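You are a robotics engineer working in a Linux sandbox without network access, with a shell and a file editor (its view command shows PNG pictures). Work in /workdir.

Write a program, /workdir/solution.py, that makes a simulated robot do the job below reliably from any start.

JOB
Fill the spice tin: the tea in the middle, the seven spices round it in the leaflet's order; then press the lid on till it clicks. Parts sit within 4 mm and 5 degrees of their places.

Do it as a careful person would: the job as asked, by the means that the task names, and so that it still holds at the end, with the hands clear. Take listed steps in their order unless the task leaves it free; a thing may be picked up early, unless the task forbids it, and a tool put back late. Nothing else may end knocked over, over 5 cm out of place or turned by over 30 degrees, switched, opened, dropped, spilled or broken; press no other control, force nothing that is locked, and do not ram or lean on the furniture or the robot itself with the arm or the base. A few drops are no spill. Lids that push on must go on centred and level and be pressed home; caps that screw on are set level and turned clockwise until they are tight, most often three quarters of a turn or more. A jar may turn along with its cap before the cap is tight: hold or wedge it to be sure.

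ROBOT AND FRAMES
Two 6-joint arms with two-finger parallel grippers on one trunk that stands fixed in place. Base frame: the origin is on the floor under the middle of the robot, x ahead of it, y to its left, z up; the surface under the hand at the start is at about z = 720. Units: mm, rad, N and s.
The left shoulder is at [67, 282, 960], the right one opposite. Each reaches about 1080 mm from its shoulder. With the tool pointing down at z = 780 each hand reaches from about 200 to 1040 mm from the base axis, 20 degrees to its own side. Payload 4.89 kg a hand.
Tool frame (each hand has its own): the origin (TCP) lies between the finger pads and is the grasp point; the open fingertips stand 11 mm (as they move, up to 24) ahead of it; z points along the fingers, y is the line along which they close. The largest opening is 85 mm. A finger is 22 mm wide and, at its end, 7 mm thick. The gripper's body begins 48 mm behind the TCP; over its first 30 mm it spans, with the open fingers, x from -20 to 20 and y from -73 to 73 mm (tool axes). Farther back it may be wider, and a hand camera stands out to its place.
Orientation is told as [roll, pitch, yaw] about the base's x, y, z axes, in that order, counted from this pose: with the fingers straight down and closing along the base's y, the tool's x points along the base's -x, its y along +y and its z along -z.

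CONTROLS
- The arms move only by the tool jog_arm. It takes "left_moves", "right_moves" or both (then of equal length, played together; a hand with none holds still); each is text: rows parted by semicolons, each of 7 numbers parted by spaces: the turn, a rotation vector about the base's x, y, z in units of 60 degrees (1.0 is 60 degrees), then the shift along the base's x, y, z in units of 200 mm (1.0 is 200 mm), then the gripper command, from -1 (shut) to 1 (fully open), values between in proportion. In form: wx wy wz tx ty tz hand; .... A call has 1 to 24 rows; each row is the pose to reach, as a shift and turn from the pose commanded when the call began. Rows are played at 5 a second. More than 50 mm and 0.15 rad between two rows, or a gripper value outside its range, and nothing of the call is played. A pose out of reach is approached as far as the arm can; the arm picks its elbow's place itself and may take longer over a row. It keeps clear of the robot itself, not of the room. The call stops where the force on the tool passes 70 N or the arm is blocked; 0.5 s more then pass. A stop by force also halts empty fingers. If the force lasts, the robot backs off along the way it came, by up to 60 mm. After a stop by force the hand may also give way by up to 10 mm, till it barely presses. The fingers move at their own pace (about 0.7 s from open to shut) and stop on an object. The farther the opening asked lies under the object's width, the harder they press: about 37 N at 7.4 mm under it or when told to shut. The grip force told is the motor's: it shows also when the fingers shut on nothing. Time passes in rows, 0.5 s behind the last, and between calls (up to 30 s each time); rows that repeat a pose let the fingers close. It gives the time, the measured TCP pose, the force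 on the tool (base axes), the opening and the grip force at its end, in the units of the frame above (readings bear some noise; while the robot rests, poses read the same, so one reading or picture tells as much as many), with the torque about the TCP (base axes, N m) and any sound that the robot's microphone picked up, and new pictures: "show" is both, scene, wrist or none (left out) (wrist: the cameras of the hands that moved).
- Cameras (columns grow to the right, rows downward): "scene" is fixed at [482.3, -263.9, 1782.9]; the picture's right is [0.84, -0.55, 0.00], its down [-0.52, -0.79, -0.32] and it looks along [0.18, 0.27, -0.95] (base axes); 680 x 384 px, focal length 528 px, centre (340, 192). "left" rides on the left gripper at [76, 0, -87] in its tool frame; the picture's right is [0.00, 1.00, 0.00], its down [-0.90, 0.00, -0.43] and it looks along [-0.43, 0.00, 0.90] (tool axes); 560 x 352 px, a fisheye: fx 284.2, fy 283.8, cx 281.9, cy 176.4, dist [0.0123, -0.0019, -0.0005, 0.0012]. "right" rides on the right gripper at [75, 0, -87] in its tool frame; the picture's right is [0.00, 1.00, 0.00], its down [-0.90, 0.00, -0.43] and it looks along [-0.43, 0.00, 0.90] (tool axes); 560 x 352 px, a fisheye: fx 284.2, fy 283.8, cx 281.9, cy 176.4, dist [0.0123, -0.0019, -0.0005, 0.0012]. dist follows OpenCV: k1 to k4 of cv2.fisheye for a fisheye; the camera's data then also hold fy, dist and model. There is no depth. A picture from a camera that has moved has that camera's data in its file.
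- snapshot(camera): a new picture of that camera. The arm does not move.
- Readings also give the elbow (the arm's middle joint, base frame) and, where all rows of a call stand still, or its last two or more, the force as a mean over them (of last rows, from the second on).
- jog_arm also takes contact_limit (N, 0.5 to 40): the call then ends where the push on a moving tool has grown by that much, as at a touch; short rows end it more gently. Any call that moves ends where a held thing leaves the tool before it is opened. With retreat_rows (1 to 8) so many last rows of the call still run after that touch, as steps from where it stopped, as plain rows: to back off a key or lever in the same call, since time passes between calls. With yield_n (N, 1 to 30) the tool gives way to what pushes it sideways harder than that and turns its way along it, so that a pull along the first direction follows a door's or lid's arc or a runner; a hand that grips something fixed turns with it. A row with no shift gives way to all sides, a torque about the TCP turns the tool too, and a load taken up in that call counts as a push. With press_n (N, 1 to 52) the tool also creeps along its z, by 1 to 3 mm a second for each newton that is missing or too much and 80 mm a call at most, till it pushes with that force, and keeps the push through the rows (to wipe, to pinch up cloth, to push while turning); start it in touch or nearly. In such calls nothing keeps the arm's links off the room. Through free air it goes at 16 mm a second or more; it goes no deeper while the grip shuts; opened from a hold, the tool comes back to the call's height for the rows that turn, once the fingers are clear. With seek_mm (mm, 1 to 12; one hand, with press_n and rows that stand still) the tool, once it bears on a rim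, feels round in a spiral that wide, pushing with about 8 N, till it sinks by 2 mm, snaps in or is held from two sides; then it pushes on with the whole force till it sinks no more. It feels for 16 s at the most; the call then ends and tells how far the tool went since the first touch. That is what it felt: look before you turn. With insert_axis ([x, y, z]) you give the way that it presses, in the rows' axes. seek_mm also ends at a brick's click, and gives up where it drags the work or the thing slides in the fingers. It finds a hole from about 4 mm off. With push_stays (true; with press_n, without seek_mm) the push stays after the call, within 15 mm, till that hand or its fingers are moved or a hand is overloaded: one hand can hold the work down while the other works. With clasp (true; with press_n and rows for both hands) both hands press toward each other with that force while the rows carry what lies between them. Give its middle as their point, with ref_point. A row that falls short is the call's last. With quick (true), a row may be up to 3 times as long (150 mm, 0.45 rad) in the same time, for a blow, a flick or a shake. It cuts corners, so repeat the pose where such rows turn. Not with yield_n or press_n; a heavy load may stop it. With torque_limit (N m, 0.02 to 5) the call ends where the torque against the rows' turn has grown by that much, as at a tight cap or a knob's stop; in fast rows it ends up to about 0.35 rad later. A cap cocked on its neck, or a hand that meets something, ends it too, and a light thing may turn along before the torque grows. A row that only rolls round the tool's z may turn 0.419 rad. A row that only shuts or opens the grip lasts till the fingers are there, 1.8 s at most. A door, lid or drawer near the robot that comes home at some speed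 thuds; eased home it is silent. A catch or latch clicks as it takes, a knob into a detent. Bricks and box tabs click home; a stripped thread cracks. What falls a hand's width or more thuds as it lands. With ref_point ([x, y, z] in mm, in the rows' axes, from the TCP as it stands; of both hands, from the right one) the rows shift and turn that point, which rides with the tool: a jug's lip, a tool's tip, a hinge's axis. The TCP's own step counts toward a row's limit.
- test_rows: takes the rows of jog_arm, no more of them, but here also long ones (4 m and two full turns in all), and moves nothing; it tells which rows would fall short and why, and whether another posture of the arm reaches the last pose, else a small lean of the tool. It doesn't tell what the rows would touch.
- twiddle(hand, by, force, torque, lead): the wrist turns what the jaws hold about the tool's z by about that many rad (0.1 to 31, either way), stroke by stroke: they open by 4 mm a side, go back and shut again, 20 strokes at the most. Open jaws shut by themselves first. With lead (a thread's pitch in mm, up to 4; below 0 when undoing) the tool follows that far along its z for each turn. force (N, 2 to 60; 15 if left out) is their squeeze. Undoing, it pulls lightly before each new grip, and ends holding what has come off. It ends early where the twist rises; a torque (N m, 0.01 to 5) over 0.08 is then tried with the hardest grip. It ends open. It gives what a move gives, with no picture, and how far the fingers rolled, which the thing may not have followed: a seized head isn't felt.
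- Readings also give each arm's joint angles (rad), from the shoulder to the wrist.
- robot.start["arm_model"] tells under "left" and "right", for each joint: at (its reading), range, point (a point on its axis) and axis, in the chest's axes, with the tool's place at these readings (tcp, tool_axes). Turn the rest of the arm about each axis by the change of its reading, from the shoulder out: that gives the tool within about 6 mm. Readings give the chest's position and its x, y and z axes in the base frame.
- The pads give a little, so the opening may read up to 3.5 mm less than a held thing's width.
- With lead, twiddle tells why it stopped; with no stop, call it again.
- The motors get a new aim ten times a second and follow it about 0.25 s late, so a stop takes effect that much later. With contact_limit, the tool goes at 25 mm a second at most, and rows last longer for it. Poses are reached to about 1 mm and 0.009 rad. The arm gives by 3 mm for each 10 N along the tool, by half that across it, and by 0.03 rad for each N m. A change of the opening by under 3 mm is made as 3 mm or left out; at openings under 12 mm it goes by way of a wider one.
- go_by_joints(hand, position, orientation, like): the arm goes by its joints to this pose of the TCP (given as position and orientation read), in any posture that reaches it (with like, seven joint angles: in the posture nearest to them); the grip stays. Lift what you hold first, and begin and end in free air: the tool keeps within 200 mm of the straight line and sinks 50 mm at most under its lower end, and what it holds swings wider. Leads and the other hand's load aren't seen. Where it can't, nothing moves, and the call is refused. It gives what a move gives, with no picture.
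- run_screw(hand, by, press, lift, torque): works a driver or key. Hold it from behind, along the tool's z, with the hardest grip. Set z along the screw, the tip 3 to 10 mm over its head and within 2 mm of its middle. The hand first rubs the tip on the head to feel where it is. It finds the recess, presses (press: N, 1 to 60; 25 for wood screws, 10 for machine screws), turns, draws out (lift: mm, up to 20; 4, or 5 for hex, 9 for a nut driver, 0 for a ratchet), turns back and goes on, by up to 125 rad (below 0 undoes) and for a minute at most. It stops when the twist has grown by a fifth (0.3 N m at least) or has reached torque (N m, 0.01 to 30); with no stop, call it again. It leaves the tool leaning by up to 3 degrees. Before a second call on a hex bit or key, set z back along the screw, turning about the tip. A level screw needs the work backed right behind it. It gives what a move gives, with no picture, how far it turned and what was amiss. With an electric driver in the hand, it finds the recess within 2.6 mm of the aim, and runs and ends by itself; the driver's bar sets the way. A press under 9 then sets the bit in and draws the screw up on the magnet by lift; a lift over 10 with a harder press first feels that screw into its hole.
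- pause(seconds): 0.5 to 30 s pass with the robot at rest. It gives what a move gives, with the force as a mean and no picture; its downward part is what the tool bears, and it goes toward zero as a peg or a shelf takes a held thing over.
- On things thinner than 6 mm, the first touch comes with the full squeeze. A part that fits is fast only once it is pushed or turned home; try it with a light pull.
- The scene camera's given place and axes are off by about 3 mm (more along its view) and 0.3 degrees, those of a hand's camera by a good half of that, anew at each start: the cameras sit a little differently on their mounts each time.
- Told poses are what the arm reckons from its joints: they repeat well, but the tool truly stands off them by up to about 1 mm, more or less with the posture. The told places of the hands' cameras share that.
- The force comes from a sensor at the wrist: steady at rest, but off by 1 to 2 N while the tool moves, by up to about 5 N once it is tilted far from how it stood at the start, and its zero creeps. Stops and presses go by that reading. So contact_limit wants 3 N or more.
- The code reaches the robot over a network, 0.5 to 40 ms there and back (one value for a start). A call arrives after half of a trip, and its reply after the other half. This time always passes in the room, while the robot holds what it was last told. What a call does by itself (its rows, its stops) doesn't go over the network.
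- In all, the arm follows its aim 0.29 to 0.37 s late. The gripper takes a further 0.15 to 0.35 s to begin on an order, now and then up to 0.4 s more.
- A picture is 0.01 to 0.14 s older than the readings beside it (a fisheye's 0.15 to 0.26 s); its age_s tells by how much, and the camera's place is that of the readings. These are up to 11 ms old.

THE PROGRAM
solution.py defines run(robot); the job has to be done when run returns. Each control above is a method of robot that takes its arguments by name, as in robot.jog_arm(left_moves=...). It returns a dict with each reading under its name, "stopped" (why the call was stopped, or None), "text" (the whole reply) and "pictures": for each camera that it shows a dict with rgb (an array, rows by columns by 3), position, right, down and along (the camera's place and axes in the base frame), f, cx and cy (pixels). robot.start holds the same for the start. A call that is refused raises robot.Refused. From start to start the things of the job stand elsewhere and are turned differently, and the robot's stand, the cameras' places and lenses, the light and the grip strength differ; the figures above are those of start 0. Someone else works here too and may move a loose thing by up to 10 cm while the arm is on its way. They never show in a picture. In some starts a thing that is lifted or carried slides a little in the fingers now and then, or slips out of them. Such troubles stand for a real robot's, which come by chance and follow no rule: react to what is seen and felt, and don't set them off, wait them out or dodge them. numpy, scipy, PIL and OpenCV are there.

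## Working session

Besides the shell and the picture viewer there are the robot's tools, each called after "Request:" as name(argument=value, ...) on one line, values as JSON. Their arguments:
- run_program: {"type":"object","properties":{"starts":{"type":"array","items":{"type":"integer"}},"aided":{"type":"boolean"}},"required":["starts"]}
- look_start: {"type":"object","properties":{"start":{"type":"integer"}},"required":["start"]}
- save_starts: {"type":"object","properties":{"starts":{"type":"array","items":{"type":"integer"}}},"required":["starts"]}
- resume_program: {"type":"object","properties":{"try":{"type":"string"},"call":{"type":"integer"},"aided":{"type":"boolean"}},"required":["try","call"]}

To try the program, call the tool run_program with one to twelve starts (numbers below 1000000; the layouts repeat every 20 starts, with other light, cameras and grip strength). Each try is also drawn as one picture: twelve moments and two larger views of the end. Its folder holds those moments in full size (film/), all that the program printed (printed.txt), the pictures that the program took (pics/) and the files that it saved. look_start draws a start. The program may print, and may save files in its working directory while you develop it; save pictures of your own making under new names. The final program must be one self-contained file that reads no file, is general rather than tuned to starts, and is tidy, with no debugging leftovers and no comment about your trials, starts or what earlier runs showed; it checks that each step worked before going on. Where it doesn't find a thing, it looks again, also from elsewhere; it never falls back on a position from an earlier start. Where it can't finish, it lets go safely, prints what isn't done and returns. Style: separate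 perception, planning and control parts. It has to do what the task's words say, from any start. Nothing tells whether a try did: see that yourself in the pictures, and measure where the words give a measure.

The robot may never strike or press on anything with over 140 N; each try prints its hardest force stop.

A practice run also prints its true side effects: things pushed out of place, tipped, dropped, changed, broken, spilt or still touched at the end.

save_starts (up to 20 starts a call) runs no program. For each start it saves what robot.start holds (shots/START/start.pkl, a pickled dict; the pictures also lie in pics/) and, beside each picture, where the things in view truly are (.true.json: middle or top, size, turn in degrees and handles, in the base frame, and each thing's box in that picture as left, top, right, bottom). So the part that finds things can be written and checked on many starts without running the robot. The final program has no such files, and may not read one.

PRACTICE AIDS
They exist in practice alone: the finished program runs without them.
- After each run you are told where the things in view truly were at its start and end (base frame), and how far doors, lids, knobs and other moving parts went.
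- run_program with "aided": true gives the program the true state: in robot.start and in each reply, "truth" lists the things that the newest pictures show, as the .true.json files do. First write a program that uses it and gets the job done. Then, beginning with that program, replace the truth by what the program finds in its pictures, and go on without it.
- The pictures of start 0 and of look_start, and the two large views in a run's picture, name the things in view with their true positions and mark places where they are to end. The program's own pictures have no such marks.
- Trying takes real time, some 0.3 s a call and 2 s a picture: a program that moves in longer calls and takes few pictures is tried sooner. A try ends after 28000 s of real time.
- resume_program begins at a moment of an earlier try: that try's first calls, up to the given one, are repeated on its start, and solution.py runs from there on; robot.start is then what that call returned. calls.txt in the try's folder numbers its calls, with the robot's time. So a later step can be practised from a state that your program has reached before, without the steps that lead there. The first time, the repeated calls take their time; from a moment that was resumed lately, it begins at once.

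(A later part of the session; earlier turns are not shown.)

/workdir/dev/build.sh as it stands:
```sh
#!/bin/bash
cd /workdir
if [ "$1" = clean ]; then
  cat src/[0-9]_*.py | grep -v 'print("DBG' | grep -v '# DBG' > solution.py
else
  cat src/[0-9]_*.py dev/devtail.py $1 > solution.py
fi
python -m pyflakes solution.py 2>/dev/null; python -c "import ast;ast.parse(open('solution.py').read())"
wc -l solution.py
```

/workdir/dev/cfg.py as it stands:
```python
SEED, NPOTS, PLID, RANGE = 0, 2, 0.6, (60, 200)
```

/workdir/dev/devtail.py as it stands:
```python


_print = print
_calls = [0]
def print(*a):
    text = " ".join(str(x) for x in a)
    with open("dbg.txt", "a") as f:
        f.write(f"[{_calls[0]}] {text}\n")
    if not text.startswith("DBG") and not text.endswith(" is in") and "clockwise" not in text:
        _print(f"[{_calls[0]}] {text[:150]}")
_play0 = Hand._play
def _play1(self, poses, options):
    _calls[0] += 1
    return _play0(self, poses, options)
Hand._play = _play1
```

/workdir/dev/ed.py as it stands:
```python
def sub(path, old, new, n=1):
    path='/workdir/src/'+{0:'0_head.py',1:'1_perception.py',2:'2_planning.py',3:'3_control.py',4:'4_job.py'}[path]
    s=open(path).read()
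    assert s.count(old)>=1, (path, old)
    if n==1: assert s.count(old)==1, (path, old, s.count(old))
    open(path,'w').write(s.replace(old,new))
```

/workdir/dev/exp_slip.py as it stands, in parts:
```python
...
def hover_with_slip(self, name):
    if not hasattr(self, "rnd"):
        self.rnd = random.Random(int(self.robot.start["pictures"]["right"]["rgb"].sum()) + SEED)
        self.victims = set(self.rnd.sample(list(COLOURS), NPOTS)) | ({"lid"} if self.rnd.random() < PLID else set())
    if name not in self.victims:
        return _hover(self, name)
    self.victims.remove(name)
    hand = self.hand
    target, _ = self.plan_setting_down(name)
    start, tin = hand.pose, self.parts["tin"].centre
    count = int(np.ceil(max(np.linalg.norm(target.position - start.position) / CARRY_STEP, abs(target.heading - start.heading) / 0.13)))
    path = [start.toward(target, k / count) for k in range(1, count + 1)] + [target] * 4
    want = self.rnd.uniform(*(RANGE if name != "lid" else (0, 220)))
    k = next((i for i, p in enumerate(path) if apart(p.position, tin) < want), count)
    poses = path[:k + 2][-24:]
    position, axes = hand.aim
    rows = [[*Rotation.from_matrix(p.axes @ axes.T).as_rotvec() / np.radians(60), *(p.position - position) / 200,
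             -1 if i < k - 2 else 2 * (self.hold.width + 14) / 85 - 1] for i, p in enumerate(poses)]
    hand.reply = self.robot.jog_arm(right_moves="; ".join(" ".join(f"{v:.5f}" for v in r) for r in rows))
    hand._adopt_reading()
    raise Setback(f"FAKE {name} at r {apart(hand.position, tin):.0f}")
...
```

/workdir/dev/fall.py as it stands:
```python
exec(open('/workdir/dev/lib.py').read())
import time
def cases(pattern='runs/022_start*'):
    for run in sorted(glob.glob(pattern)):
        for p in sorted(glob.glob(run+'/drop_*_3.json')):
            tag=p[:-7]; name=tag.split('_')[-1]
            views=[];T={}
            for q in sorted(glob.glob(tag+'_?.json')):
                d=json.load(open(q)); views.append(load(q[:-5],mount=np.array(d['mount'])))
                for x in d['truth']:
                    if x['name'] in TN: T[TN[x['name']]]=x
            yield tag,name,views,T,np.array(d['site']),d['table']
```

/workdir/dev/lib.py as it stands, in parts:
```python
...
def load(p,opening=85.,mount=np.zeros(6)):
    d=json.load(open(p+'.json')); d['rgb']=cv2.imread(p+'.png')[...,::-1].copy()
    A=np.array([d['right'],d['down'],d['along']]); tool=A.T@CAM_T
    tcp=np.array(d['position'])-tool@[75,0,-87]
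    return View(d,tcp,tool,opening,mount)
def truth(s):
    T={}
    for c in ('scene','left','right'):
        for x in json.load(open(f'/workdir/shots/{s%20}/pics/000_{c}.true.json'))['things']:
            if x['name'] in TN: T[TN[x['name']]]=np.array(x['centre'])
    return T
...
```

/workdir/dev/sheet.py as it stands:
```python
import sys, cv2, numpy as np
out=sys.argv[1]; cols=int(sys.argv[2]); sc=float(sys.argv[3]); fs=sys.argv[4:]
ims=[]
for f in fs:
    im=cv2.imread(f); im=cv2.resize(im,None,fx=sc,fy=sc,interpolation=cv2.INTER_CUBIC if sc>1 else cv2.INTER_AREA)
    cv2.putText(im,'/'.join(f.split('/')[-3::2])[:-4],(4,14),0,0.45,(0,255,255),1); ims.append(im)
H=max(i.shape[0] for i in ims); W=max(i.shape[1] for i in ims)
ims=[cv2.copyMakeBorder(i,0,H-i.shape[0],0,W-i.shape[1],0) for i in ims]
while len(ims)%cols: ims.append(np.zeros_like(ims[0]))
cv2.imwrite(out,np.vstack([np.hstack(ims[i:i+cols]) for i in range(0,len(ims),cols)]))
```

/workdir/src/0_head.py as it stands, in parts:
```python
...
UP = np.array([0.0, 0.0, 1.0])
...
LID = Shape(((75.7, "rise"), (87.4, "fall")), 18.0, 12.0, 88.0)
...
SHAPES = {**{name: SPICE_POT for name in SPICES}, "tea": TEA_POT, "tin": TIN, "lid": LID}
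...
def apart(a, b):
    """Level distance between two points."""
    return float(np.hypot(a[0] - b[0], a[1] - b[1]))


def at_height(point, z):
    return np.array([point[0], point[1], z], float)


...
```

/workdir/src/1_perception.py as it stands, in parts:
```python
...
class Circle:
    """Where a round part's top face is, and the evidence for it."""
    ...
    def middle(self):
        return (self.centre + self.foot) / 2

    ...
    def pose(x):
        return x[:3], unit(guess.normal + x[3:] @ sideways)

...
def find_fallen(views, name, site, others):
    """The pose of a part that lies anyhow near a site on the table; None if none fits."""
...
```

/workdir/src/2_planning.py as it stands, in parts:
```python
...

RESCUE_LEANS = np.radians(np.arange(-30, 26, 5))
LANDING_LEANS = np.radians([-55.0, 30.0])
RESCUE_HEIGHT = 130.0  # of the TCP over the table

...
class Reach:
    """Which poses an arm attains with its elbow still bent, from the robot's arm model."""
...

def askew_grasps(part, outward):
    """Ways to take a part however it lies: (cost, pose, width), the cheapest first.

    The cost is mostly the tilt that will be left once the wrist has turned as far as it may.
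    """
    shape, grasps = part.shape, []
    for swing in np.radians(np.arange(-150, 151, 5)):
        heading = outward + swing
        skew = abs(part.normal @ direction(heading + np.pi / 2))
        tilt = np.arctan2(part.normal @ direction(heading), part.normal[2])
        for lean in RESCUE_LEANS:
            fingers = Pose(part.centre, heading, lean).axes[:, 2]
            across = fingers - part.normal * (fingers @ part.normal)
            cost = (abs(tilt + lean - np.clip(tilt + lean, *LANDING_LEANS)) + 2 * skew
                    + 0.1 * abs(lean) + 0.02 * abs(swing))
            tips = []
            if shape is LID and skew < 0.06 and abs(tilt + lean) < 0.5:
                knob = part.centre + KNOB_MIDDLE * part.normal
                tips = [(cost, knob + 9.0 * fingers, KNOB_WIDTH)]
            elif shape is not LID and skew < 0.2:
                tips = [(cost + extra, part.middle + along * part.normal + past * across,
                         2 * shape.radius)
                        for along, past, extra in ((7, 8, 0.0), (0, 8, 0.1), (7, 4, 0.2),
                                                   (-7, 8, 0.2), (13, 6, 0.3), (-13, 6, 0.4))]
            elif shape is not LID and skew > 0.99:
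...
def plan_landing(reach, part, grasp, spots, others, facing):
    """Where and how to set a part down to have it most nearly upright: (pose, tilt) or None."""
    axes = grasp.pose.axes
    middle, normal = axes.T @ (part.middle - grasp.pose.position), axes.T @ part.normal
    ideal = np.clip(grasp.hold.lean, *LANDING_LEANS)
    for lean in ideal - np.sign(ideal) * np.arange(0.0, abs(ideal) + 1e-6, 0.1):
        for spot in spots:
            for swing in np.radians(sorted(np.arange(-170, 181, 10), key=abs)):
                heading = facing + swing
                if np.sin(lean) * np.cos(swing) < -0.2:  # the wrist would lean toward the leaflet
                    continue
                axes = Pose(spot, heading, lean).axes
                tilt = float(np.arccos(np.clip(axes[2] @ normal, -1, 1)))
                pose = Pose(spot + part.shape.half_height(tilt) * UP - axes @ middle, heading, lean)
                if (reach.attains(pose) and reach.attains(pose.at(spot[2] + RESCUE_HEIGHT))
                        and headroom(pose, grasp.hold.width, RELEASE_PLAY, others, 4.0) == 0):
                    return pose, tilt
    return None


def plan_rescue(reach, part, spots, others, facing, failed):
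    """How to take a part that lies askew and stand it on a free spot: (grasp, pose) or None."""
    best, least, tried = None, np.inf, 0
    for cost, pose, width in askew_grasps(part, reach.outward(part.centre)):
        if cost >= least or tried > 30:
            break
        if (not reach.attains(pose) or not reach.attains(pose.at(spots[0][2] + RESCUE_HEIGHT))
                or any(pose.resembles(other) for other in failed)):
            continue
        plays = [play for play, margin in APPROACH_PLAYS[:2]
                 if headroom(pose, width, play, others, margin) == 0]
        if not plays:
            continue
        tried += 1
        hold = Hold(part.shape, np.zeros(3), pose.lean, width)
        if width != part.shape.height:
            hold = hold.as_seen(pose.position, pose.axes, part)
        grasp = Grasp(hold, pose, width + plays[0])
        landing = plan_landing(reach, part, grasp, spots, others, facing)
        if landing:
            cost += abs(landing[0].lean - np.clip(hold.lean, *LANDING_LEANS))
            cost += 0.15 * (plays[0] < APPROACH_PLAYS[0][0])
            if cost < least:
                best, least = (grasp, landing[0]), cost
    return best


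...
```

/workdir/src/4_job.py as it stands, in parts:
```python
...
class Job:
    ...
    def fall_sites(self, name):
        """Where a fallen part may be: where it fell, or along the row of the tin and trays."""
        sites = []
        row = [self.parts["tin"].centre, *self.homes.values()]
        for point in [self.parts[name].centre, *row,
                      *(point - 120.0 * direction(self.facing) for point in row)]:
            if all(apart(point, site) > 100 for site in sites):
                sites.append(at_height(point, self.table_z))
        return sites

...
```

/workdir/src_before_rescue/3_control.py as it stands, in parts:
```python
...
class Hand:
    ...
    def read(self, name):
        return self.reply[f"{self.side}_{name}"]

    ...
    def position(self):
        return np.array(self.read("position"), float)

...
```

Request:
run_program(starts=[20,21,23,24,25,27], aided=true)

```text
start 20: the program crashed; ended at 54 s after 24 calls; force stops 0; side effects: none; picture: runs/025_start20/film.png
truly, at the start (base frame, mm): spice tin middle [728.0, 16.0, 743.0], turned 137.0 degrees; turmeric pot middle [493.0, 192.0, 745.0], turned -46.0 degrees; cardamom pot middle [587.0, 94.0, 745.0], turned 4.0 degrees; saffron pot middle [506.0, 63.0, 745.0], turned 54.0 degrees; ginger pot middle [412.0, 161.0, 745.0], turned 104.0 degrees; pepper pot middle [459.0, 112.0, 745.0], turned 154.0 degrees; rose petal pot middle [446.0, 241.0, 745.0], turned -156.0 degrees; cinnamon pot middle [540.0, 143.0, 745.0], turned -106.0 degrees; tea leaf pot middle [787.0, -212.0, 745.0], turned -48.0 degrees; window lid middle [899.0, -300.0, 744.0], turned -38.0 degrees; mug middle [588.0, 351.0, 844.0], turned -69.0 degrees; mug middle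 [642.0, 395.0, 844.0], turned -83.0 degrees; paper napkin middle [514.0, 441.0, 812.0], its own corners [[417.0, 441.0, 837.0], [512.0, 343.0, 834.0], [618.0, 449.0, 808.0], [521.0, 545.0, 808.0]], 100% lying open; paper napkin middle [513.0, 442.0, 810.0], its own corners [[417.0, 441.0, 835.0], [511.0, 343.0, 832.0], [617.0, 450.0, 807.0], [521.0, 546.0, 807.0]], 98% lying open; paper napkin middle [513.0, 442.0, 808.0], its own corners [[416.0, 440.0, 832.0], [511.0, 343.0, 829.0], [617.0, 450.0, 805.0], [520.0, 546.0, 805.0]], 97% lying open; tea cup middle [701.0, 462.0, 836.0], turned -52.0 degrees
truly, at the end (base frame, mm): spice tin middle [728.0, 16.0, 743.0], turned 137.0 degrees; turmeric pot middle [493.0, 192.0, 745.0], turned -46.0 degrees; cardamom pot middle [587.0, 94.0, 745.0], turned 4.0 degrees; saffron pot middle [506.0, 63.0, 745.0], turned 54.0 degrees; ginger pot middle [412.0, 161.0, 745.0], turned 104.0 degrees; pepper pot middle [459.0, 112.0, 745.0], turned 154.0 degrees; rose petal pot middle [446.0, 241.0, 745.0], turned -156.0 degrees; cinnamon pot middle [540.0, 143.0, 745.0], turned -106.0 degrees; tea leaf pot middle [788.0, -202.0, 745.0], turned -44.0 degrees; window lid middle [899.0, -300.0, 744.0], turned -38.0 degrees; lid tray middle [866.0, -274.0, 729.0], turned -38.0 degrees; saucer middle [1047.0, -163.0, 729.0], turned -45.0 degrees; spice tin leaflet middle [912.0, 164.0, 853.0], turned -49.0 degrees; teaspoon middle [1124.0, -92.0, 727.0], turned 138.0 degrees; teaspoon middle [1153.0, -64.0, 727.0], turned 131.0 degrees; spice tray middle [488.0, 140.0, 729.0], turned -46.0 degrees
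[20] setback: FAKE tea at r 157
Traceback (most recent call last):
  File "solution.py", line 1806, in run
    job.do()
    ~~~~~~^^
  File "solution.py", line 1788, in do
    self.attempt(self.put_in, name)
    ~~~~~~~~~~~~^^^^^^^^^^^^^^^^^^^
  File "solution.py", line 1778, in attempt
    return step(*arguments)
  File "solution.py", line 1715, in put_in
    self.retrieve()
    ~~~~~~~~~~~~~^^
  File "solution.py", line 1674, in retrieve
    part = self.parts[name] = self.find_astray(name)
                              ~~~~~~~~~~~~~~~~^^^^^^
  File "solution.py", line 1344, in find_astray
    for site in self.fall_sites(name):
                ~~~~~~~~~~~~~~~^^^^^^
  File "solution.py", line 1324, in fall_sites
    for point in [self.parts[name].centre, *row,
                 ^^^^^^^^^^^^^^^^^^^^^^^^^^^^^^^
  File "solution.py", line 1325, in <genexpr>
    *(point - 120.0 * direction(self.facing) for point in row)]:
      ~~~~~~^~~~~~~~~~~~~~~~~~~~~~~~~~~~~~~~
TypeError: unsupported operand type(s) for -: 'Circle' and 'float'

start 21: the program crashed; ended at 52 s after 23 calls; force stops 0; side effects: none; picture: runs/025_start21/film.png
truly, at the start (base frame, mm): spice tin middle [844.0, 42.0, 743.0], turned -142.0 degrees; turmeric pot middle [608.0, 260.0, 745.0], turned -47.0 degrees; cardamom pot middle [700.0, 160.0, 745.0], turned 3.0 degrees; saffron pot middle [618.0, 131.0, 745.0], turned 53.0 degrees; ginger pot middle [526.0, 231.0, 745.0], turned 103.0 degrees; pepper pot middle [572.0, 181.0, 745.0], turned 153.0 degrees; rose petal pot middle [562.0, 310.0, 745.0], turned -157.0 degrees; cinnamon pot middle [654.0, 210.0, 745.0], turned -107.0 degrees; tea leaf pot middle [954.0, -134.0, 745.0], turned -63.0 degrees; window lid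 middle [1040.0, -247.0, 744.0], turned -53.0 degrees; mug middle [729.0, 422.0, 844.0], turned -69.0 degrees; paper napkin middle [655.0, 512.0, 812.0], its own corners [[559.0, 512.0, 837.0], [653.0, 414.0, 834.0], [759.0, 520.0, 808.0], [663.0, 616.0, 808.0]], 100% lying open; paper napkin middle [654.0, 513.0, 810.0], its own corners [[558.0, 512.0, 835.0], [652.0, 414.0, 832.0], [758.0, 521.0, 807.0], [662.0, 617.0, 807.0]], 98% lying open; paper napkin middle [655.0, 512.0, 809.0], its own corners [[558.0, 511.0, 833.0], [653.0, 414.0, 831.0], [759.0, 520.0, 806.0], [663.0, 616.0, 806.0]], 100% lying open; paper napkin middle [654.0, 513.0, 808.0], its own corners [[558.0, 511.0, 832.0], [652.0, 414.0, 829.0], [758.0, 521.0, 805.0], [662.0, 617.0, 805.0]], 97% lying open; mug middle [783.0, 466.0, 844.0], turned -83.0 degrees
truly, at the end (base frame, mm): spice tin middle [844.0, 42.0, 743.0], turned -142.0 degrees; turmeric pot middle [608.0, 260.0, 745.0], turned -47.0 degrees; cardamom pot middle [700.0, 160.0, 745.0], turned 3.0 degrees; saffron pot middle [618.0, 131.0, 745.0], turned 53.0 degrees; ginger pot middle [526.0, 231.0, 745.0], turned 103.0 degrees; pepper pot middle [572.0, 181.0, 745.0], turned 153.0 degrees; rose petal pot middle [562.0, 310.0, 745.0], turned -157.0 degrees; cinnamon pot middle [654.0, 210.0, 745.0], turned -107.0 degrees; tea leaf pot middle [957.0, -136.0, 745.0], turned -64.0 degrees; window lid middle [1039.0, -247.0, 744.0], turned -53.0 degrees; lid tray middle [1014.0, -213.0, 729.0], turned -53.0 degrees; spice tin leaflet middle [1021.0, 202.0, 853.0], turned -45.0 degrees; saucer middle [1188.0, -91.0, 729.0], turned -45.0 degrees; teaspoon middle [1266.0, -21.0, 727.0], turned 138.0 degrees; teaspoon middle [1294.0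, 8.0, 727.0], turned 131.0 degrees; spice tray middle [601.0, 208.0, 729.0], turned -47.0 degrees
[19] setback: FAKE tea at r 130
Traceback (most recent call last):
  File "solution.py", line 1806, in run
    job.do()
    ~~~~~~^^
  File "solution.py", line 1788, in do
    self.attempt(self.put_in, name)
    ~~~~~~~~~~~~^^^^^^^^^^^^^^^^^^^
  File "solution.py", line 1778, in attempt
    return step(*arguments)
  File "solution.py", line 1715, in put_in
    self.retrieve()
    ~~~~~~~~~~~~~^^
  File "solution.py", line 1674, in retrieve
    part = self.parts[name] = self.find_astray(name)
                              ~~~~~~~~~~~~~~~~^^^^^^
  File "solution.py", line 1344, in find_astray
    for site in self.fall_sites(name):
                ~~~~~~~~~~~~~~~^^^^^^
  File "solution.py", line 1324, in fall_sites
    for point in [self.parts[name].centre, *row,
                 ^^^^^^^^^^^^^^^^^^^^^^^^^^^^^^^
  File "solution.py", line 1325, in <genexpr>
    *(point - 120.0 * direction(self.facing) for point in row)]:
      ~~~~~~^~~~~~~~~~~~~~~~~~~~~~~~~~~~~~~~
TypeError: unsupported operand type(s) for -: 'Circle' and 'float'

start 23: the program crashed; ended at 53 s after 23 calls; force stops 0; side effects: none; picture: runs/025_start23/film.png
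truly, at the start (base frame, mm): spice tin middle [665.0, -47.0, 743.0], turned -48.0 degrees; turmeric pot middle [458.0, 186.0, 745.0], turned -32.0 degrees; cardamom pot middle [573.0, 113.0, 745.0], turned 18.0 degrees; saffron pot middle [502.0, 64.0, 745.0], turned 68.0 degrees; ginger pot middle [386.0, 136.0, 745.0], turned 118.0 degrees; pepper pot middle [444.0, 100.0, 745.0], turned 168.0 degrees; rose petal pot middle [400.0, 222.0, 745.0], turned -142.0 degrees; cinnamon pot middle [515.0, 150.0, 745.0], turned -92.0 degrees; tea leaf pot middle [797.0, -197.0, 745.0], turned -53.0 degrees; window lid middle [902.0, -293.0, 744.0], turned -43.0 degrees; mug middle [642.0, 395.0, 844.0], turned -83.0 degrees; mug middle [588.0, 351.0, 844.0], turned -69.0 degrees; tea cup middle [701.0, 462.0, 836.0], turned -52.0 degrees; tea cup middle [759.0, 510.0, 836.0], turned -47.0 degrees; serving tray middle [636.0, 495.0, 820.0], turned -45.0 degrees; paper napkin middle [514.0, 441.0, 812.0], its own corners [[417.0, 441.0, 837.0], [512.0, 343.0, 834.0], [618.0, 449.0, 808.0], [521.0, 545.0, 808.0]], 100% lying open
truly, at the end (base frame, mm): spice tin middle [664.0, -46.0, 743.0], turned -48.0 degrees; turmeric pot middle [458.0, 186.0, 745.0], turned -32.0 degrees; cardamom pot middle [573.0, 113.0, 745.0], turned 18.0 degrees; saffron pot middle [502.0, 64.0, 745.0], turned 68.0 degrees; ginger pot middle [386.0, 136.0, 745.0], turned 118.0 degrees; pepper pot middle [444.0, 100.0, 745.0], turned 168.0 degrees; rose petal pot middle [400.0, 222.0, 745.0], turned -142.0 degrees; cinnamon pot middle [515.0, 150.0, 745.0], turned -92.0 degrees; tea leaf pot middle [701.0, -151.0, 749.0], turned -140.0 degrees; window lid middle [902.0, -293.0, 744.0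], turned -43.0 degrees; lid tray middle [871.0, -265.0, 729.0], turned -43.0 degrees; spice tin leaflet middle [884.0, 148.0, 853.0], turned -45.0 degrees; spice tray middle [465.0, 134.0, 729.0], turned -32.0 degrees; saucer middle [1047.0, -163.0, 729.0], turned -45.0 degrees; teaspoon middle [1124.0, -92.0, 727.0], turned 138.0 degrees
[19] setback: FAKE tea at r 50
Traceback (most recent call last):
  File "solution.py", line 1806, in run
    job.do()
    ~~~~~~^^
  File "solution.py", line 1788, in do
    self.attempt(self.put_in, name)
    ~~~~~~~~~~~~^^^^^^^^^^^^^^^^^^^
  File "solution.py", line 1778, in attempt
    return step(*arguments)
  File "solution.py", line 1715, in put_in
    self.retrieve()
    ~~~~~~~~~~~~~^^
  File "solution.py", line 1674, in retrieve
    part = self.parts[name] = self.find_astray(name)
                              ~~~~~~~~~~~~~~~~^^^^^^
  File "solution.py", line 1344, in find_astray
    for site in self.fall_sites(name):
                ~~~~~~~~~~~~~~~^^^^^^
  File "solution.py", line 1324, in fall_sites
    for point in [self.parts[name].centre, *row,
                 ^^^^^^^^^^^^^^^^^^^^^^^^^^^^^^^
  File "solution.py", line 1325, in <genexpr>
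    *(point - 120.0 * direction(self.facing) for point in row)]:
      ~~~~~~^~~~~~~~~~~~~~~~~~~~~~~~~~~~~~~~
TypeError: unsupported operand type(s) for -: 'Circle' and 'float'

start 24: the program crashed; ended at 82 s after 38 calls; force stops 0; side effects: none; picture: runs/025_start24/film.png
truly, at the start (base frame, mm): spice tin middle [688.0, -116.0, 743.0], turned 39.0 degrees; turmeric pot middle [523.0, 146.0, 745.0], turned -45.0 degrees; cardamom pot middle [619.0, 50.0, 745.0], turned 5.0 degrees; saffron pot middle [539.0, 18.0, 745.0], turned 55.0 degrees; ginger pot middle [442.0, 114.0, 745.0], turned 105.0 degrees; pepper pot middle [490.0, 66.0, 745.0], turned 155.0 degrees; rose petal pot middle [475.0, 194.0, 745.0], turned -155.0 degrees; cinnamon pot middle [571.0, 98.0, 745.0], turned -105.0 degrees; tea leaf pot middle [830.0, -241.0, 745.0], turned -60.0 degrees; window lid middle [923.0, -349.0, 744.0], turned -50.0 degrees; mug middle [623.0, 316.0, 844.0], turned -69.0 degrees; mug middle [677.0, 359.0, 844.0], turned -83.0 degrees; tea cup middle [736.0, 427.0, 836.0], turned -52.0 degrees; paper napkin middle [549.0, 406.0, 812.0], its own corners [[453.0, 405.0, 837.0], [547.0, 307.0, 834.0], [653.0, 414.0, 808.0], [557.0, 510.0, 808.0]], 100% lying open; paper napkin middle [549.0, 406.0, 810.0], its own corners [[452.0, 406.0, 835.0], [546.0, 308.0, 832.0], [652.0, 414.0, 807.0], [556.0, 510.0, 807.0]], 98% lying open; paper napkin middle [549.0, 406.0, 809.0], its own corners [[452.0, 405.0, 833.0], [547.0, 307.0, 831.0], [653.0, 414.0, 806.0], [557.0, 510.0, 806.0]], 100% lying open
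truly, at the end (base frame, mm): spice tin middle [688.0, -116.0, 743.0], turned 39.0 degrees; turmeric pot middle [523.0, 146.0, 745.0], turned -45.0 degrees; cardamom pot middle [619.0, 50.0, 745.0], turned 5.0 degrees; saffron pot middle [538.0, 18.0, 745.0], turned 55.0 degrees; ginger pot middle [535.0, 35.0, 783.0], turned 98.0 degrees; pepper pot middle [490.0, 66.0, 745.0], turned 155.0 degrees; rose petal pot middle [475.0, 194.0, 745.0], turned -155.0 degrees; cinnamon pot middle [571.0, 98.0, 745.0], turned -105.0 degrees; tea leaf pot middle [688.0, -117.0, 743.0], turned -59.0 degrees; window lid middle [923.0, -349.0, 744.0], turned -50.0 degrees; spice tray middle [519.0, 94.0, 729.0], turned -45.0 degrees; spice tin leaflet middle [921.0, 101.0, 853.0], turned -46.0 degrees; mug middle [623.0, 316.0, 844.0], turned -69.0 degrees; mug middle [677.0, 359.0, 844.0], turned -83.0 degrees; paper napkin middle [549.0, 406.0, 812.0], its own corners [[453.0, 405.0, 837.0], [547.0, 307.0, 834.0], [653.0, 414.0, 808.0], [557.0, 510.0, 808.0]], 100% lying open; paper napkin middle [549.0, 406.0, 809.0], its own corners [[452.0, 405.0, 833.0], [547.0, 307.0, 831.0], [653.0, 414.0, 806.0], [557.0, 510.0, 806.0]], 100% lying open
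[28] the ginger is not where it was; looking for it
[34] setback: FAKE ginger at r 129
Traceback (most recent call last):
  File "solution.py", line 1806, in run
    job.do()
    ~~~~~~^^
  File "solution.py", line 1788, in do
    self.attempt(self.put_in, name)
    ~~~~~~~~~~~~^^^^^^^^^^^^^^^^^^^
  File "solution.py", line 1778, in attempt
    return step(*arguments)
  File "solution.py", line 1715, in put_in
    self.retrieve()
    ~~~~~~~~~~~~~^^
  File "solution.py", line 1674, in retrieve
    part = self.parts[name] = self.find_astray(name)
                              ~~~~~~~~~~~~~~~~^^^^^^
  File "solution.py", line 1344, in find_astray
    for site in self.fall_sites(name):
                ~~~~~~~~~~~~~~~^^^^^^
  File "solution.py", line 1324, in fall_sites
    for point in [self.parts[name].centre, *row,
                 ^^^^^^^^^^^^^^^^^^^^^^^^^^^^^^^
  File "solution.py", line 1325, in <genexpr>
    *(point - 120.0 * direction(self.facing) for point in row)]:
      ~~~~~~^~~~~~~~~~~~~~~~~~~~~~~~~~~~~~~~
TypeError: unsupported operand type(s) for -: 'Circle' and 'float'

start 25: the program crashed; ended at 78 s after 35 calls; force stops 0; side effects: none; picture: runs/025_start25/film.png
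truly, at the start (base frame, mm): spice tin middle [786.0, -32.0, 743.0], turned -69.0 degrees; turmeric pot middle [555.0, 207.0, 745.0], turned -47.0 degrees; cardamom pot middle [647.0, 108.0, 745.0], turned 3.0 degrees; saffron pot middle [566.0, 78.0, 745.0], turned 53.0 degrees; ginger pot middle [473.0, 178.0, 745.0], turned 103.0 degrees; pepper pot middle [519.0, 128.0, 745.0], turned 153.0 degrees; rose petal pot middle [509.0, 257.0, 745.0], turned -157.0 degrees; cinnamon pot middle [601.0, 158.0, 745.0], turned -107.0 degrees; tea leaf pot middle [860.0, -234.0, 745.0], turned -53.0 degrees; window lid middle [964.0, -331.0, 744.0], turned -43.0 degrees; mug middle [659.0, 351.0, 844.0], turned -69.0 degrees; mug middle [712.0, 395.0, 844.0], turned -83.0 degrees; paper napkin middle [585.0, 441.0, 812.0], its own corners [[488.0, 441.0, 837.0], [582.0, 343.0, 834.0], [688.0, 449.0, 808.0], [592.0, 545.0, 808.0]], 100% lying open; paper napkin middle [584.0, 442.0, 810.0], its own corners [[488.0, 441.0, 835.0], [582.0, 343.0, 832.0], [688.0, 450.0, 807.0], [591.0, 546.0, 807.0]], 98% lying open; paper napkin middle [584.0, 441.0, 809.0], its own corners [[488.0, 440.0, 833.0], [582.0, 343.0, 831.0], [688.0, 449.0, 806.0], [592.0, 545.0, 806.0]], 100% lying open; paper napkin middle [584.0, 442.0, 808.0], its own corners [[487.0, 440.0, 832.0], [582.0, 343.0, 829.0], [688.0, 450.0, 805.0], [591.0, 546.0, 805.0]], 97% lying open
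truly, at the end (base frame, mm): spice tin middle [786.0, -32.0, 743.0], turned -69.0 degrees; turmeric pot middle [555.0, 207.0, 745.0], turned -47.0 degrees; cardamom pot middle [648.0, 108.0, 745.0], turned 3.0 degrees; saffron pot middle [559.0, 77.0, 745.0], turned 50.0 degrees; ginger pot middle [606.0, 56.0, 750.0], turned 150.0 degrees; pepper pot middle [519.0, 128.0, 745.0], turned 153.0 degrees; rose petal pot middle [509.0, 257.0, 745.0], turned -157.0 degrees; cinnamon pot middle [601.0, 158.0, 745.0], turned -107.0 degrees; tea leaf pot middle [786.0, -33.0, 743.0], turned -53.0 degrees; window lid middle [964.0, -331.0, 744.0], turned -43.0 degrees; spice tray middle [549.0, 155.0, 729.0], turned -47.0 degrees; spice tin leaflet middle [953.0, 137.0, 853.0], turned -49.0 degrees; mug middle [659.0, 351.0, 844.0], turned -69.0 degrees; mug middle [712.0, 395.0, 844.0], turned -83.0 degrees; paper napkin middle [585.0, 441.0, 812.0], its own corners [[488.0, 441.0, 837.0], [582.0, 343.0, 834.0], [688.0, 449.0, 808.0], [592.0, 545.0, 808.0]], 100% lying open; paper napkin middle [584.0, 441.0, 809.0], its own corners [[488.0, 440.0, 833.0], [582.0, 343.0, 831.0], [688.0, 449.0, 806.0], [592.0, 545.0, 806.0]], 100% lying open
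[31] setback: FAKE ginger at r 132
Traceback (most recent call last):
  File "solution.py", line 1806, in run
    job.do()
    ~~~~~~^^
  File "solution.py", line 1788, in do
    self.attempt(self.put_in, name)
    ~~~~~~~~~~~~^^^^^^^^^^^^^^^^^^^
  File "solution.py", line 1778, in attempt
    return step(*arguments)
  File "solution.py", line 1715, in put_in
    self.retrieve()
    ~~~~~~~~~~~~~^^
  File "solution.py", line 1674, in retrieve
    part = self.parts[name] = self.find_astray(name)
                              ~~~~~~~~~~~~~~~~^^^^^^
  File "solution.py", line 1344, in find_astray
    for site in self.fall_sites(name):
                ~~~~~~~~~~~~~~~^^^^^^
  File "solution.py", line 1324, in fall_sites
    for point in [self.parts[name].centre, *row,
                 ^^^^^^^^^^^^^^^^^^^^^^^^^^^^^^^
  File "solution.py", line 1325, in <genexpr>
    *(point - 120.0 * direction(self.facing) for point in row)]:
      ~~~~~~^~~~~~~~~~~~~~~~~~~~~~~~~~~~~~~~
TypeError: unsupported operand type(s) for -: 'Circle' and 'float'

start 27: the program crashed; ended at 182 s after 86 calls; force stops 0; side effects: none; picture: runs/025_start27/film.png
truly, at the start (base frame, mm): spice tin middle [850.0, -37.0, 743.0], turned -121.0 degrees; turmeric pot middle [653.0, 227.0, 745.0], turned -44.0 degrees; cardamom pot middle [751.0, 133.0, 745.0], turned 6.0 degrees; saffron pot middle [671.0, 99.0, 745.0], turned 56.0 degrees; ginger pot middle [573.0, 193.0, 745.0], turned 106.0 degrees; pepper pot middle [622.0, 146.0, 745.0], turned 156.0 degrees; rose petal pot middle [605.0, 274.0, 745.0], turned -154.0 degrees; cinnamon pot middle [702.0, 180.0, 745.0], turned -104.0 degrees; tea leaf pot middle [999.0, -174.0, 745.0], turned -61.0 degrees; window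 lid middle [1088.0, -285.0, 744.0], turned -51.0 degrees; mug middle [765.0, 386.0, 844.0], turned -69.0 degrees; mug middle [819.0, 430.0, 844.0], turned -83.0 degrees; paper napkin middle [691.0, 477.0, 812.0], its own corners [[594.0, 476.0, 837.0], [688.0, 378.0, 834.0], [794.0, 484.0, 808.0], [698.0, 580.0, 808.0]], 100% lying open; paper napkin middle [690.0, 477.0, 810.0], its own corners [[594.0, 476.0, 835.0], [688.0, 379.0, 832.0], [794.0, 485.0, 807.0], [697.0, 581.0, 807.0]], 98% lying open; paper napkin middle [691.0, 477.0, 809.0], its own corners [[594.0, 476.0, 833.0], [688.0, 378.0, 831.0], [794.0, 485.0, 806.0], [698.0, 581.0, 806.0]], 100% lying open; paper napkin middle [690.0, 477.0, 808.0], its own corners [[593.0, 476.0, 832.0], [688.0, 378.0, 829.0], [794.0, 485.0, 805.0], [697.0, 581.0, 805.0]], 97% lying open
truly, at the end (base frame, mm): spice tin middle [850.0, -37.0, 743.0], turned -121.0 degrees; turmeric pot middle [808.0, -75.0, 743.0], turned -40.0 degrees; cardamom pot middle [853.0, -94.0, 743.0], turned 51.0 degrees; saffron pot middle [896.0, -69.0, 743.0], turned -18.0 degrees; ginger pot middle [904.0, -21.0, 743.0], turned 80.0 degrees; pepper pot middle [622.0, 146.0, 745.0], turned 156.0 degrees; rose petal pot middle [605.0, 274.0, 745.0], turned -154.0 degrees; cinnamon pot middle [734.0, 108.0, 745.0], turned -121.0 degrees; tea leaf pot middle [851.0, -37.0, 743.0], turned -46.0 degrees; window lid middle [1088.0, -285.0, 744.0], turned -51.0 degrees; spice tray middle [650.0, 175.0, 729.0], turned -44.0 degrees; spice tin leaflet middle [1082.0, 192.0, 853.0], turned -48.0 degrees; mug middle [765.0, 386.0, 844.0], turned -69.0 degrees; mug middle [819.0, 430.0, 844.0], turned -83.0 degrees; lid tray middle [1062.0, -252.0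, 729.0], turned -51.0 degrees; paper napkin middle [691.0, 477.0, 812.0], its own corners [[594.0, 476.0, 837.0], [688.0, 378.0, 834.0], [794.0, 484.0, 808.0], [698.0, 580.0, 808.0]], 100% lying open
[16] the tea is not where it was; looking for it
[82] setback: FAKE cinnamon at r 116
Traceback (most recent call last):
  File "solution.py", line 1806, in run
    job.do()
    ~~~~~~^^
  File "solution.py", line 1788, in do
    self.attempt(self.put_in, name)
    ~~~~~~~~~~~~^^^^^^^^^^^^^^^^^^^
  File "solution.py", line 1778, in attempt
    return step(*arguments)
  File "solution.py", line 1715, in put_in
    self.retrieve()
    ~~~~~~~~~~~~~^^
  File "solution.py", line 1674, in retrieve
    part = self.parts[name] = self.find_astray(name)
                              ~~~~~~~~~~~~~~~~^^^^^^
  File "solution.py", line 1344, in find_astray
    for site in self.fall_sites(name):
                ~~~~~~~~~~~~~~~^^^^^^
  File "solution.py", line 1324, in fall_sites
    for point in [self.parts[name].centre, *row,
                 ^^^^^^^^^^^^^^^^^^^^^^^^^^^^^^^
  File "solution.py", line 1325, in <genexpr>
    *(point - 120.0 * direction(self.facing) for point in row)]:
      ~~~~~~^~~~~~~~~~~~~~~~~~~~~~~~~~~~~~~~
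TypeError: unsupported operand type(s) for -: 'Circle' and 'float'
```

```bash
cd /workdir; export OMP_NUM_THREADS=1 OPENBLAS_NUM_THREADS=1; python - <<'E'
exec(open('/workdir/dev/ed.py').read())
sub(4,'''        row = [self.parts["tin"].centre, *self.homes.values()]
''','''        row = [circle.centre for circle in (self.parts["tin"], *self.homes.values())]
''')
s=open('dev/exp_slip.py').read().replace("path[:k + 2]","path[:k + 4]").replace("i < k - 2","i < k")
open('dev/exp_slip.py','w').write(s)
open('dev/devtail.py','a').write('''
_run = run
def run(robot):
    import traceback
    try:
        _run(robot)
    except Exception as e:
        with open("dbg.txt", "a") as f:
            f.write(traceback.format_exc())
        _print("CRASH", repr(e)[:150])
''')
E
cat > dev/t19.py <<'E'
exec(open('/workdir/dev/fall.py').read())
cache='/tmp/fallen.pkl'
C=pickle.load(open(cache,'rb')) if os.path.exists(cache) else {}
for tag,name,views,T,site,table in cases():
    if name not in T: continue
    s=int(tag.split('start')[1].split('/')[0])
    others=[Circle(SHAPES[n],np.array(x['centre'])+{'tin':23,'lid':-6}.get(n,19)*UP) for n,x in T.items() if n!=name and x['tilt']<10]
    if T[name]['tilt']<5 and T[name]['centre'][2]<750: continue
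    if tag not in C:
        c=find_fallen(views,name,at_height(site,table),others); C[tag]=(c.centre,c.normal); pickle.dump(C,open(cache,'wb'))
    part=Circle(SHAPES[name],*C[tag])
    start=pickle.load(open(f'shots/{s%20}/start.pkl','rb')); reach=Reach(start,'right'); H=truth(s)
    spots=[at_height(H[n],726) for n in (['lid'] if name=='lid' else ['tea',name]) if n in H]
    t=time.time(); plan=plan_rescue(reach,part,spots,others,0.78,[])
    d=np.degrees
    print(tag[9:],round(d(part.tilt)),round(apart(part.middle,T['tin']['centre'])),round(part.middle[2]),'->',plan and f"head {d(plan[0].pose.heading):.0f} lean {d(plan[0].pose.lean):.0f} open {plan[0].opening} hold {d(plan[0].hold.lean):.0f} z {plan[0].pose.position[2]:.0f} | land head {d(plan[1].heading):.0f} lean {d(plan[1].lean):.0f} z {plan[1].position[2]:.0f}",round(time.time()-t,1))
E
python dev/t19.py | grep -v DBG
```

```text
start20/drop_cardamom 2 82 783 -> head 8 lean 0 open 65.0 hold 2 z 812 | land head 45 lean 2 z 774 0.1
start20/drop_lid 13 143 758 -> head 108 lean 0 open 45.6 hold -13 z 796 | land head 75 lean -13 z 771 0.0
start20/drop_turmeric 89 52 746 -> None 0.2
start21/drop_lid 8 175 743 -> head -40 lean 20 open 45.6 hold 27 z 780 | land head 45 lean 27 z 771 0.0
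start22/drop_lid 9 53 768 -> head -49 lean 0 open 45.6 hold 9 z 806 | land head 45 lean 9 z 771 0.0
start22/drop_saffron 88 59 747 -> head -10 lean 0 open 65.0 hold -88 z 760 | land head 125 lean -55 z 757 0.1
start23/drop_ginger 88 39 747 -> head 103 lean 20 open 65.0 hold -68 z 760 | land head 125 lean -55 z 767 0.0
start23/drop_lid 14 159 753 -> head -45 lean 0 open 45.6 hold 14 z 790 | land head 45 lean 14 z 770 0.0
start23/drop_saffron 92 49 746 -> None 0.2
start24/drop_cinnamon 15 111 752 -> head -46 lean 0 open 65.0 hold 15 z 780 | land head 45 lean 15 z 773 0.1
start24/drop_lid 16 119 755 -> head -43 lean 0 open 45.6 hold 16 z 793 | land head 45 lean 16 z 770 0.0
start24/drop_pepper 15 111 752 -> head -46 lean 0 open 65.0 hold 15 z 780 | land head 45 lean 15 z 773 0.1
start25/drop_lid 13 133 758 -> head -61 lean 0 open 45.6 hold 13 z 795 | land head 45 lean 13 z 770 0.0
start27/drop_cardamom 89 109 742 -> head -51 lean 25 open 65.0 hold -64 z 755 | land head 135 lean -55 z 767 0.0
start27/drop_lid 9 49 768 -> None 0.3
start29/drop_ginger 28 114 750 -> head -51 lean 0 open 65.0 hold 28 z 776 | land head 45 lean 28 z 771 0.0
start29/drop_lid 13 170 752 -> head -45 lean 0 open 45.6 hold 13 z 790 | land head 45 lean 13 z 771 0.0
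start29/drop_saffron 151 113 750 -> head -50 lean 25 open 65.0 hold -126 z 760 | land head 125 lean -55 z 763 0.0
start31/drop_ginger 88 105 742 -> head -33 lean 25 open 65.0 hold -63 z 755 | land head 125 lean -55 z 766 0.0
start31/drop_lid 0 173 743 -> None 0.3
start31/drop_saffron 5 22 778 -> head 56 lean 0 open 65.0 hold 5 z 807 | land head 45 lean 5 z 773 0.1
start33/drop_cardamom 89 105 743 -> head -44 lean 25 open 65.0 hold -64 z 756 | land head 125 lean -55 z 767 0.0
start33/drop_lid 26 78 765 -> head -43 lean 0 open 45.6 hold 26 z 801 | land head 45 lean 26 z 769 0.0
```

```bash
cd /workdir; grep -H "DBG pick lid\|DBG pick tea" runs/02[01]_start*/dbg.txt runs/019*/dbg.txt runs/018_start7/dbg.txt | sed -E 's/runs.(...)_start([0-9]+).*pick ([a-z]+).*head/\2 \3 head/' | sort -n | uniq | paste - - | head -24; python3 - <<'E'
import json,glob
for f in sorted(glob.glob('/workdir/runs/022_start20/drop_*_3.json')):
    for x in json.load(open(f))['truth']:
        if 'tray' in x['name']: print(x['name'],x['centre'],x['size'])
E
python dev/sheet.py /tmp/s.png 2 1 runs/022_start20/drop_turmeric_3.png runs/022_start23/drop_saffron_3.png
```

```text
8 lid head 45 lean 0.0 45.6	8 tea head 45 lean 0.0 76.0
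9 lid head 46 lean 7.5 45.6	9 tea head 46 lean 0.0 76.0
10 lid head 15 lean 12.5 45.6	10 tea head 45 lean 0.0 76.0
11 lid head 25 lean 22.5 45.6	11 tea head 45 lean 5.0 76.0
12 lid head 40 lean 0.0 45.6	12 tea head 40 lean 0.0 76.0
14 lid head 26 lean 15.0 45.6	14 tea head 46 lean 0.0 76.0
15 lid head 45 lean 7.5 45.6	15 tea head 45 lean 0.0 76.0
16 lid head 45 lean 0.0 45.6	16 tea head 45 lean 0.0 76.0
17 lid head 44 lean 0.0 45.6	17 tea head 44 lean 0.0 76.0
18 lid head 30 lean 12.5 45.6	18 tea head 50 lean 0.0 76.0
19 lid head 21 lean 17.5 45.6	19 tea head 46 lean 0.0 76.0
spice tray [488.0, 140.0, 729.0] [290.0, 210.0, 18.0]
lid tray [866.0, -274.0, 729.0] [290.0, 210.0, 18.0]
spice tray [488.0, 140.0, 729.0] [290.0, 210.0, 18.0]
lid tray [866.0, -274.0, 729.0] [290.0, 210.0, 18.0]
spice tray [488.0, 140.0, 729.0] [290.0, 210.0, 18.0]
spice tray [488.0, 140.0, 729.0] [290.0, 210.0, 18.0]
lid tray [866.0, -274.0, 729.0] [290.0, 210.0, 18.0]grep: runs/019*/dbg.txt: No such file or directory
grep: runs/018_start7/dbg.txt: No such file or directory
```

View /tmp/s.png

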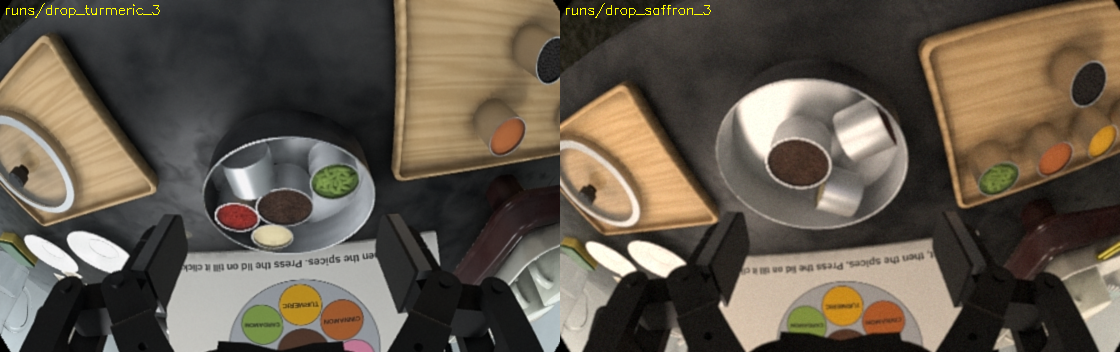

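```bash
cd /workdir; export OMP_NUM_THREADS=1 OPENBLAS_NUM_THREADS=1; python - <<'E'
exec(open('/workdir/dev/ed.py').read())
sub(2,'''RESCUE_LEANS = np.radians(np.arange(-30, 26, 5))
LANDING_LEANS = np.radians([-55.0, 30.0])
''','')
sub(2,'''def askew_grasps(part, outward):''','''def landing_lean(shape, lean):
    """The nearest lean at which the wrist and its camera keep clear while setting down."""
    return float(np.clip(lean, np.radians(-55), np.radians(40 if shape is LID else 30)))


def askew_grasps(part, outward):''')
sub(2,'''        for lean in RESCUE_LEANS:
''','''        for lean in np.radians(np.arange(-30, 41 if shape is LID else 26, 5)):
''')
sub(2,"np.clip(tilt + lean, *LANDING_LEANS)","landing_lean(shape, tilt + lean)")
sub(2,"abs(tilt + lean) < 0.5:","abs(tilt + lean) < 0.7:")
sub(2,"np.clip(grasp.hold.lean, *LANDING_LEANS)","landing_lean(part.shape, grasp.hold.lean)")
sub(2,"np.clip(hold.lean, *LANDING_LEANS)","landing_lean(part.shape, hold.lean)")
sub(2,"if cost >= least or tried > 30:","if cost >= least or best and tried > 30:")
E
python dev/t19.py | grep lid; dev/build.sh "dev/exp_slip.py dev/cfg.py"
```

```text
start20/drop_lid 13 143 758 -> head 108 lean 0 open 45.6 hold -13 z 796 | land head 75 lean -13 z 771 0.0
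start21/drop_lid 8 175 743 -> head -50 lean 30 open 45.6 hold 38 z 779 | land head 45 lean 38 z 767 0.0
start22/drop_lid 9 53 768 -> head -49 lean 0 open 45.6 hold 9 z 806 | land head 45 lean 9 z 771 0.0
start23/drop_lid 14 159 753 -> head -45 lean 0 open 45.6 hold 14 z 790 | land head 45 lean 14 z 770 0.0
start24/drop_lid 16 119 755 -> head -43 lean 0 open 45.6 hold 16 z 793 | land head 45 lean 16 z 770 0.0
start25/drop_lid 13 133 758 -> head -61 lean 0 open 45.6 hold 13 z 795 | land head 45 lean 13 z 770 0.0
start27/drop_lid 9 49 768 -> head -47 lean 25 open 45.6 hold 34 z 804 | land head 15 lean 34 z 768 0.2
start29/drop_lid 13 170 752 -> head -45 lean 0 open 45.6 hold 13 z 790 | land head 45 lean 13 z 771 0.0
start31/drop_lid 0 173 743 -> head 20 lean 25 open 45.6 hold 25 z 780 | land head 35 lean 25 z 769 0.3
start33/drop_lid 26 78 765 -> head -43 lean 0 open 45.6 hold 26 z 801 | land head 45 lean 26 z 769 0.0
1877 solution.py
```

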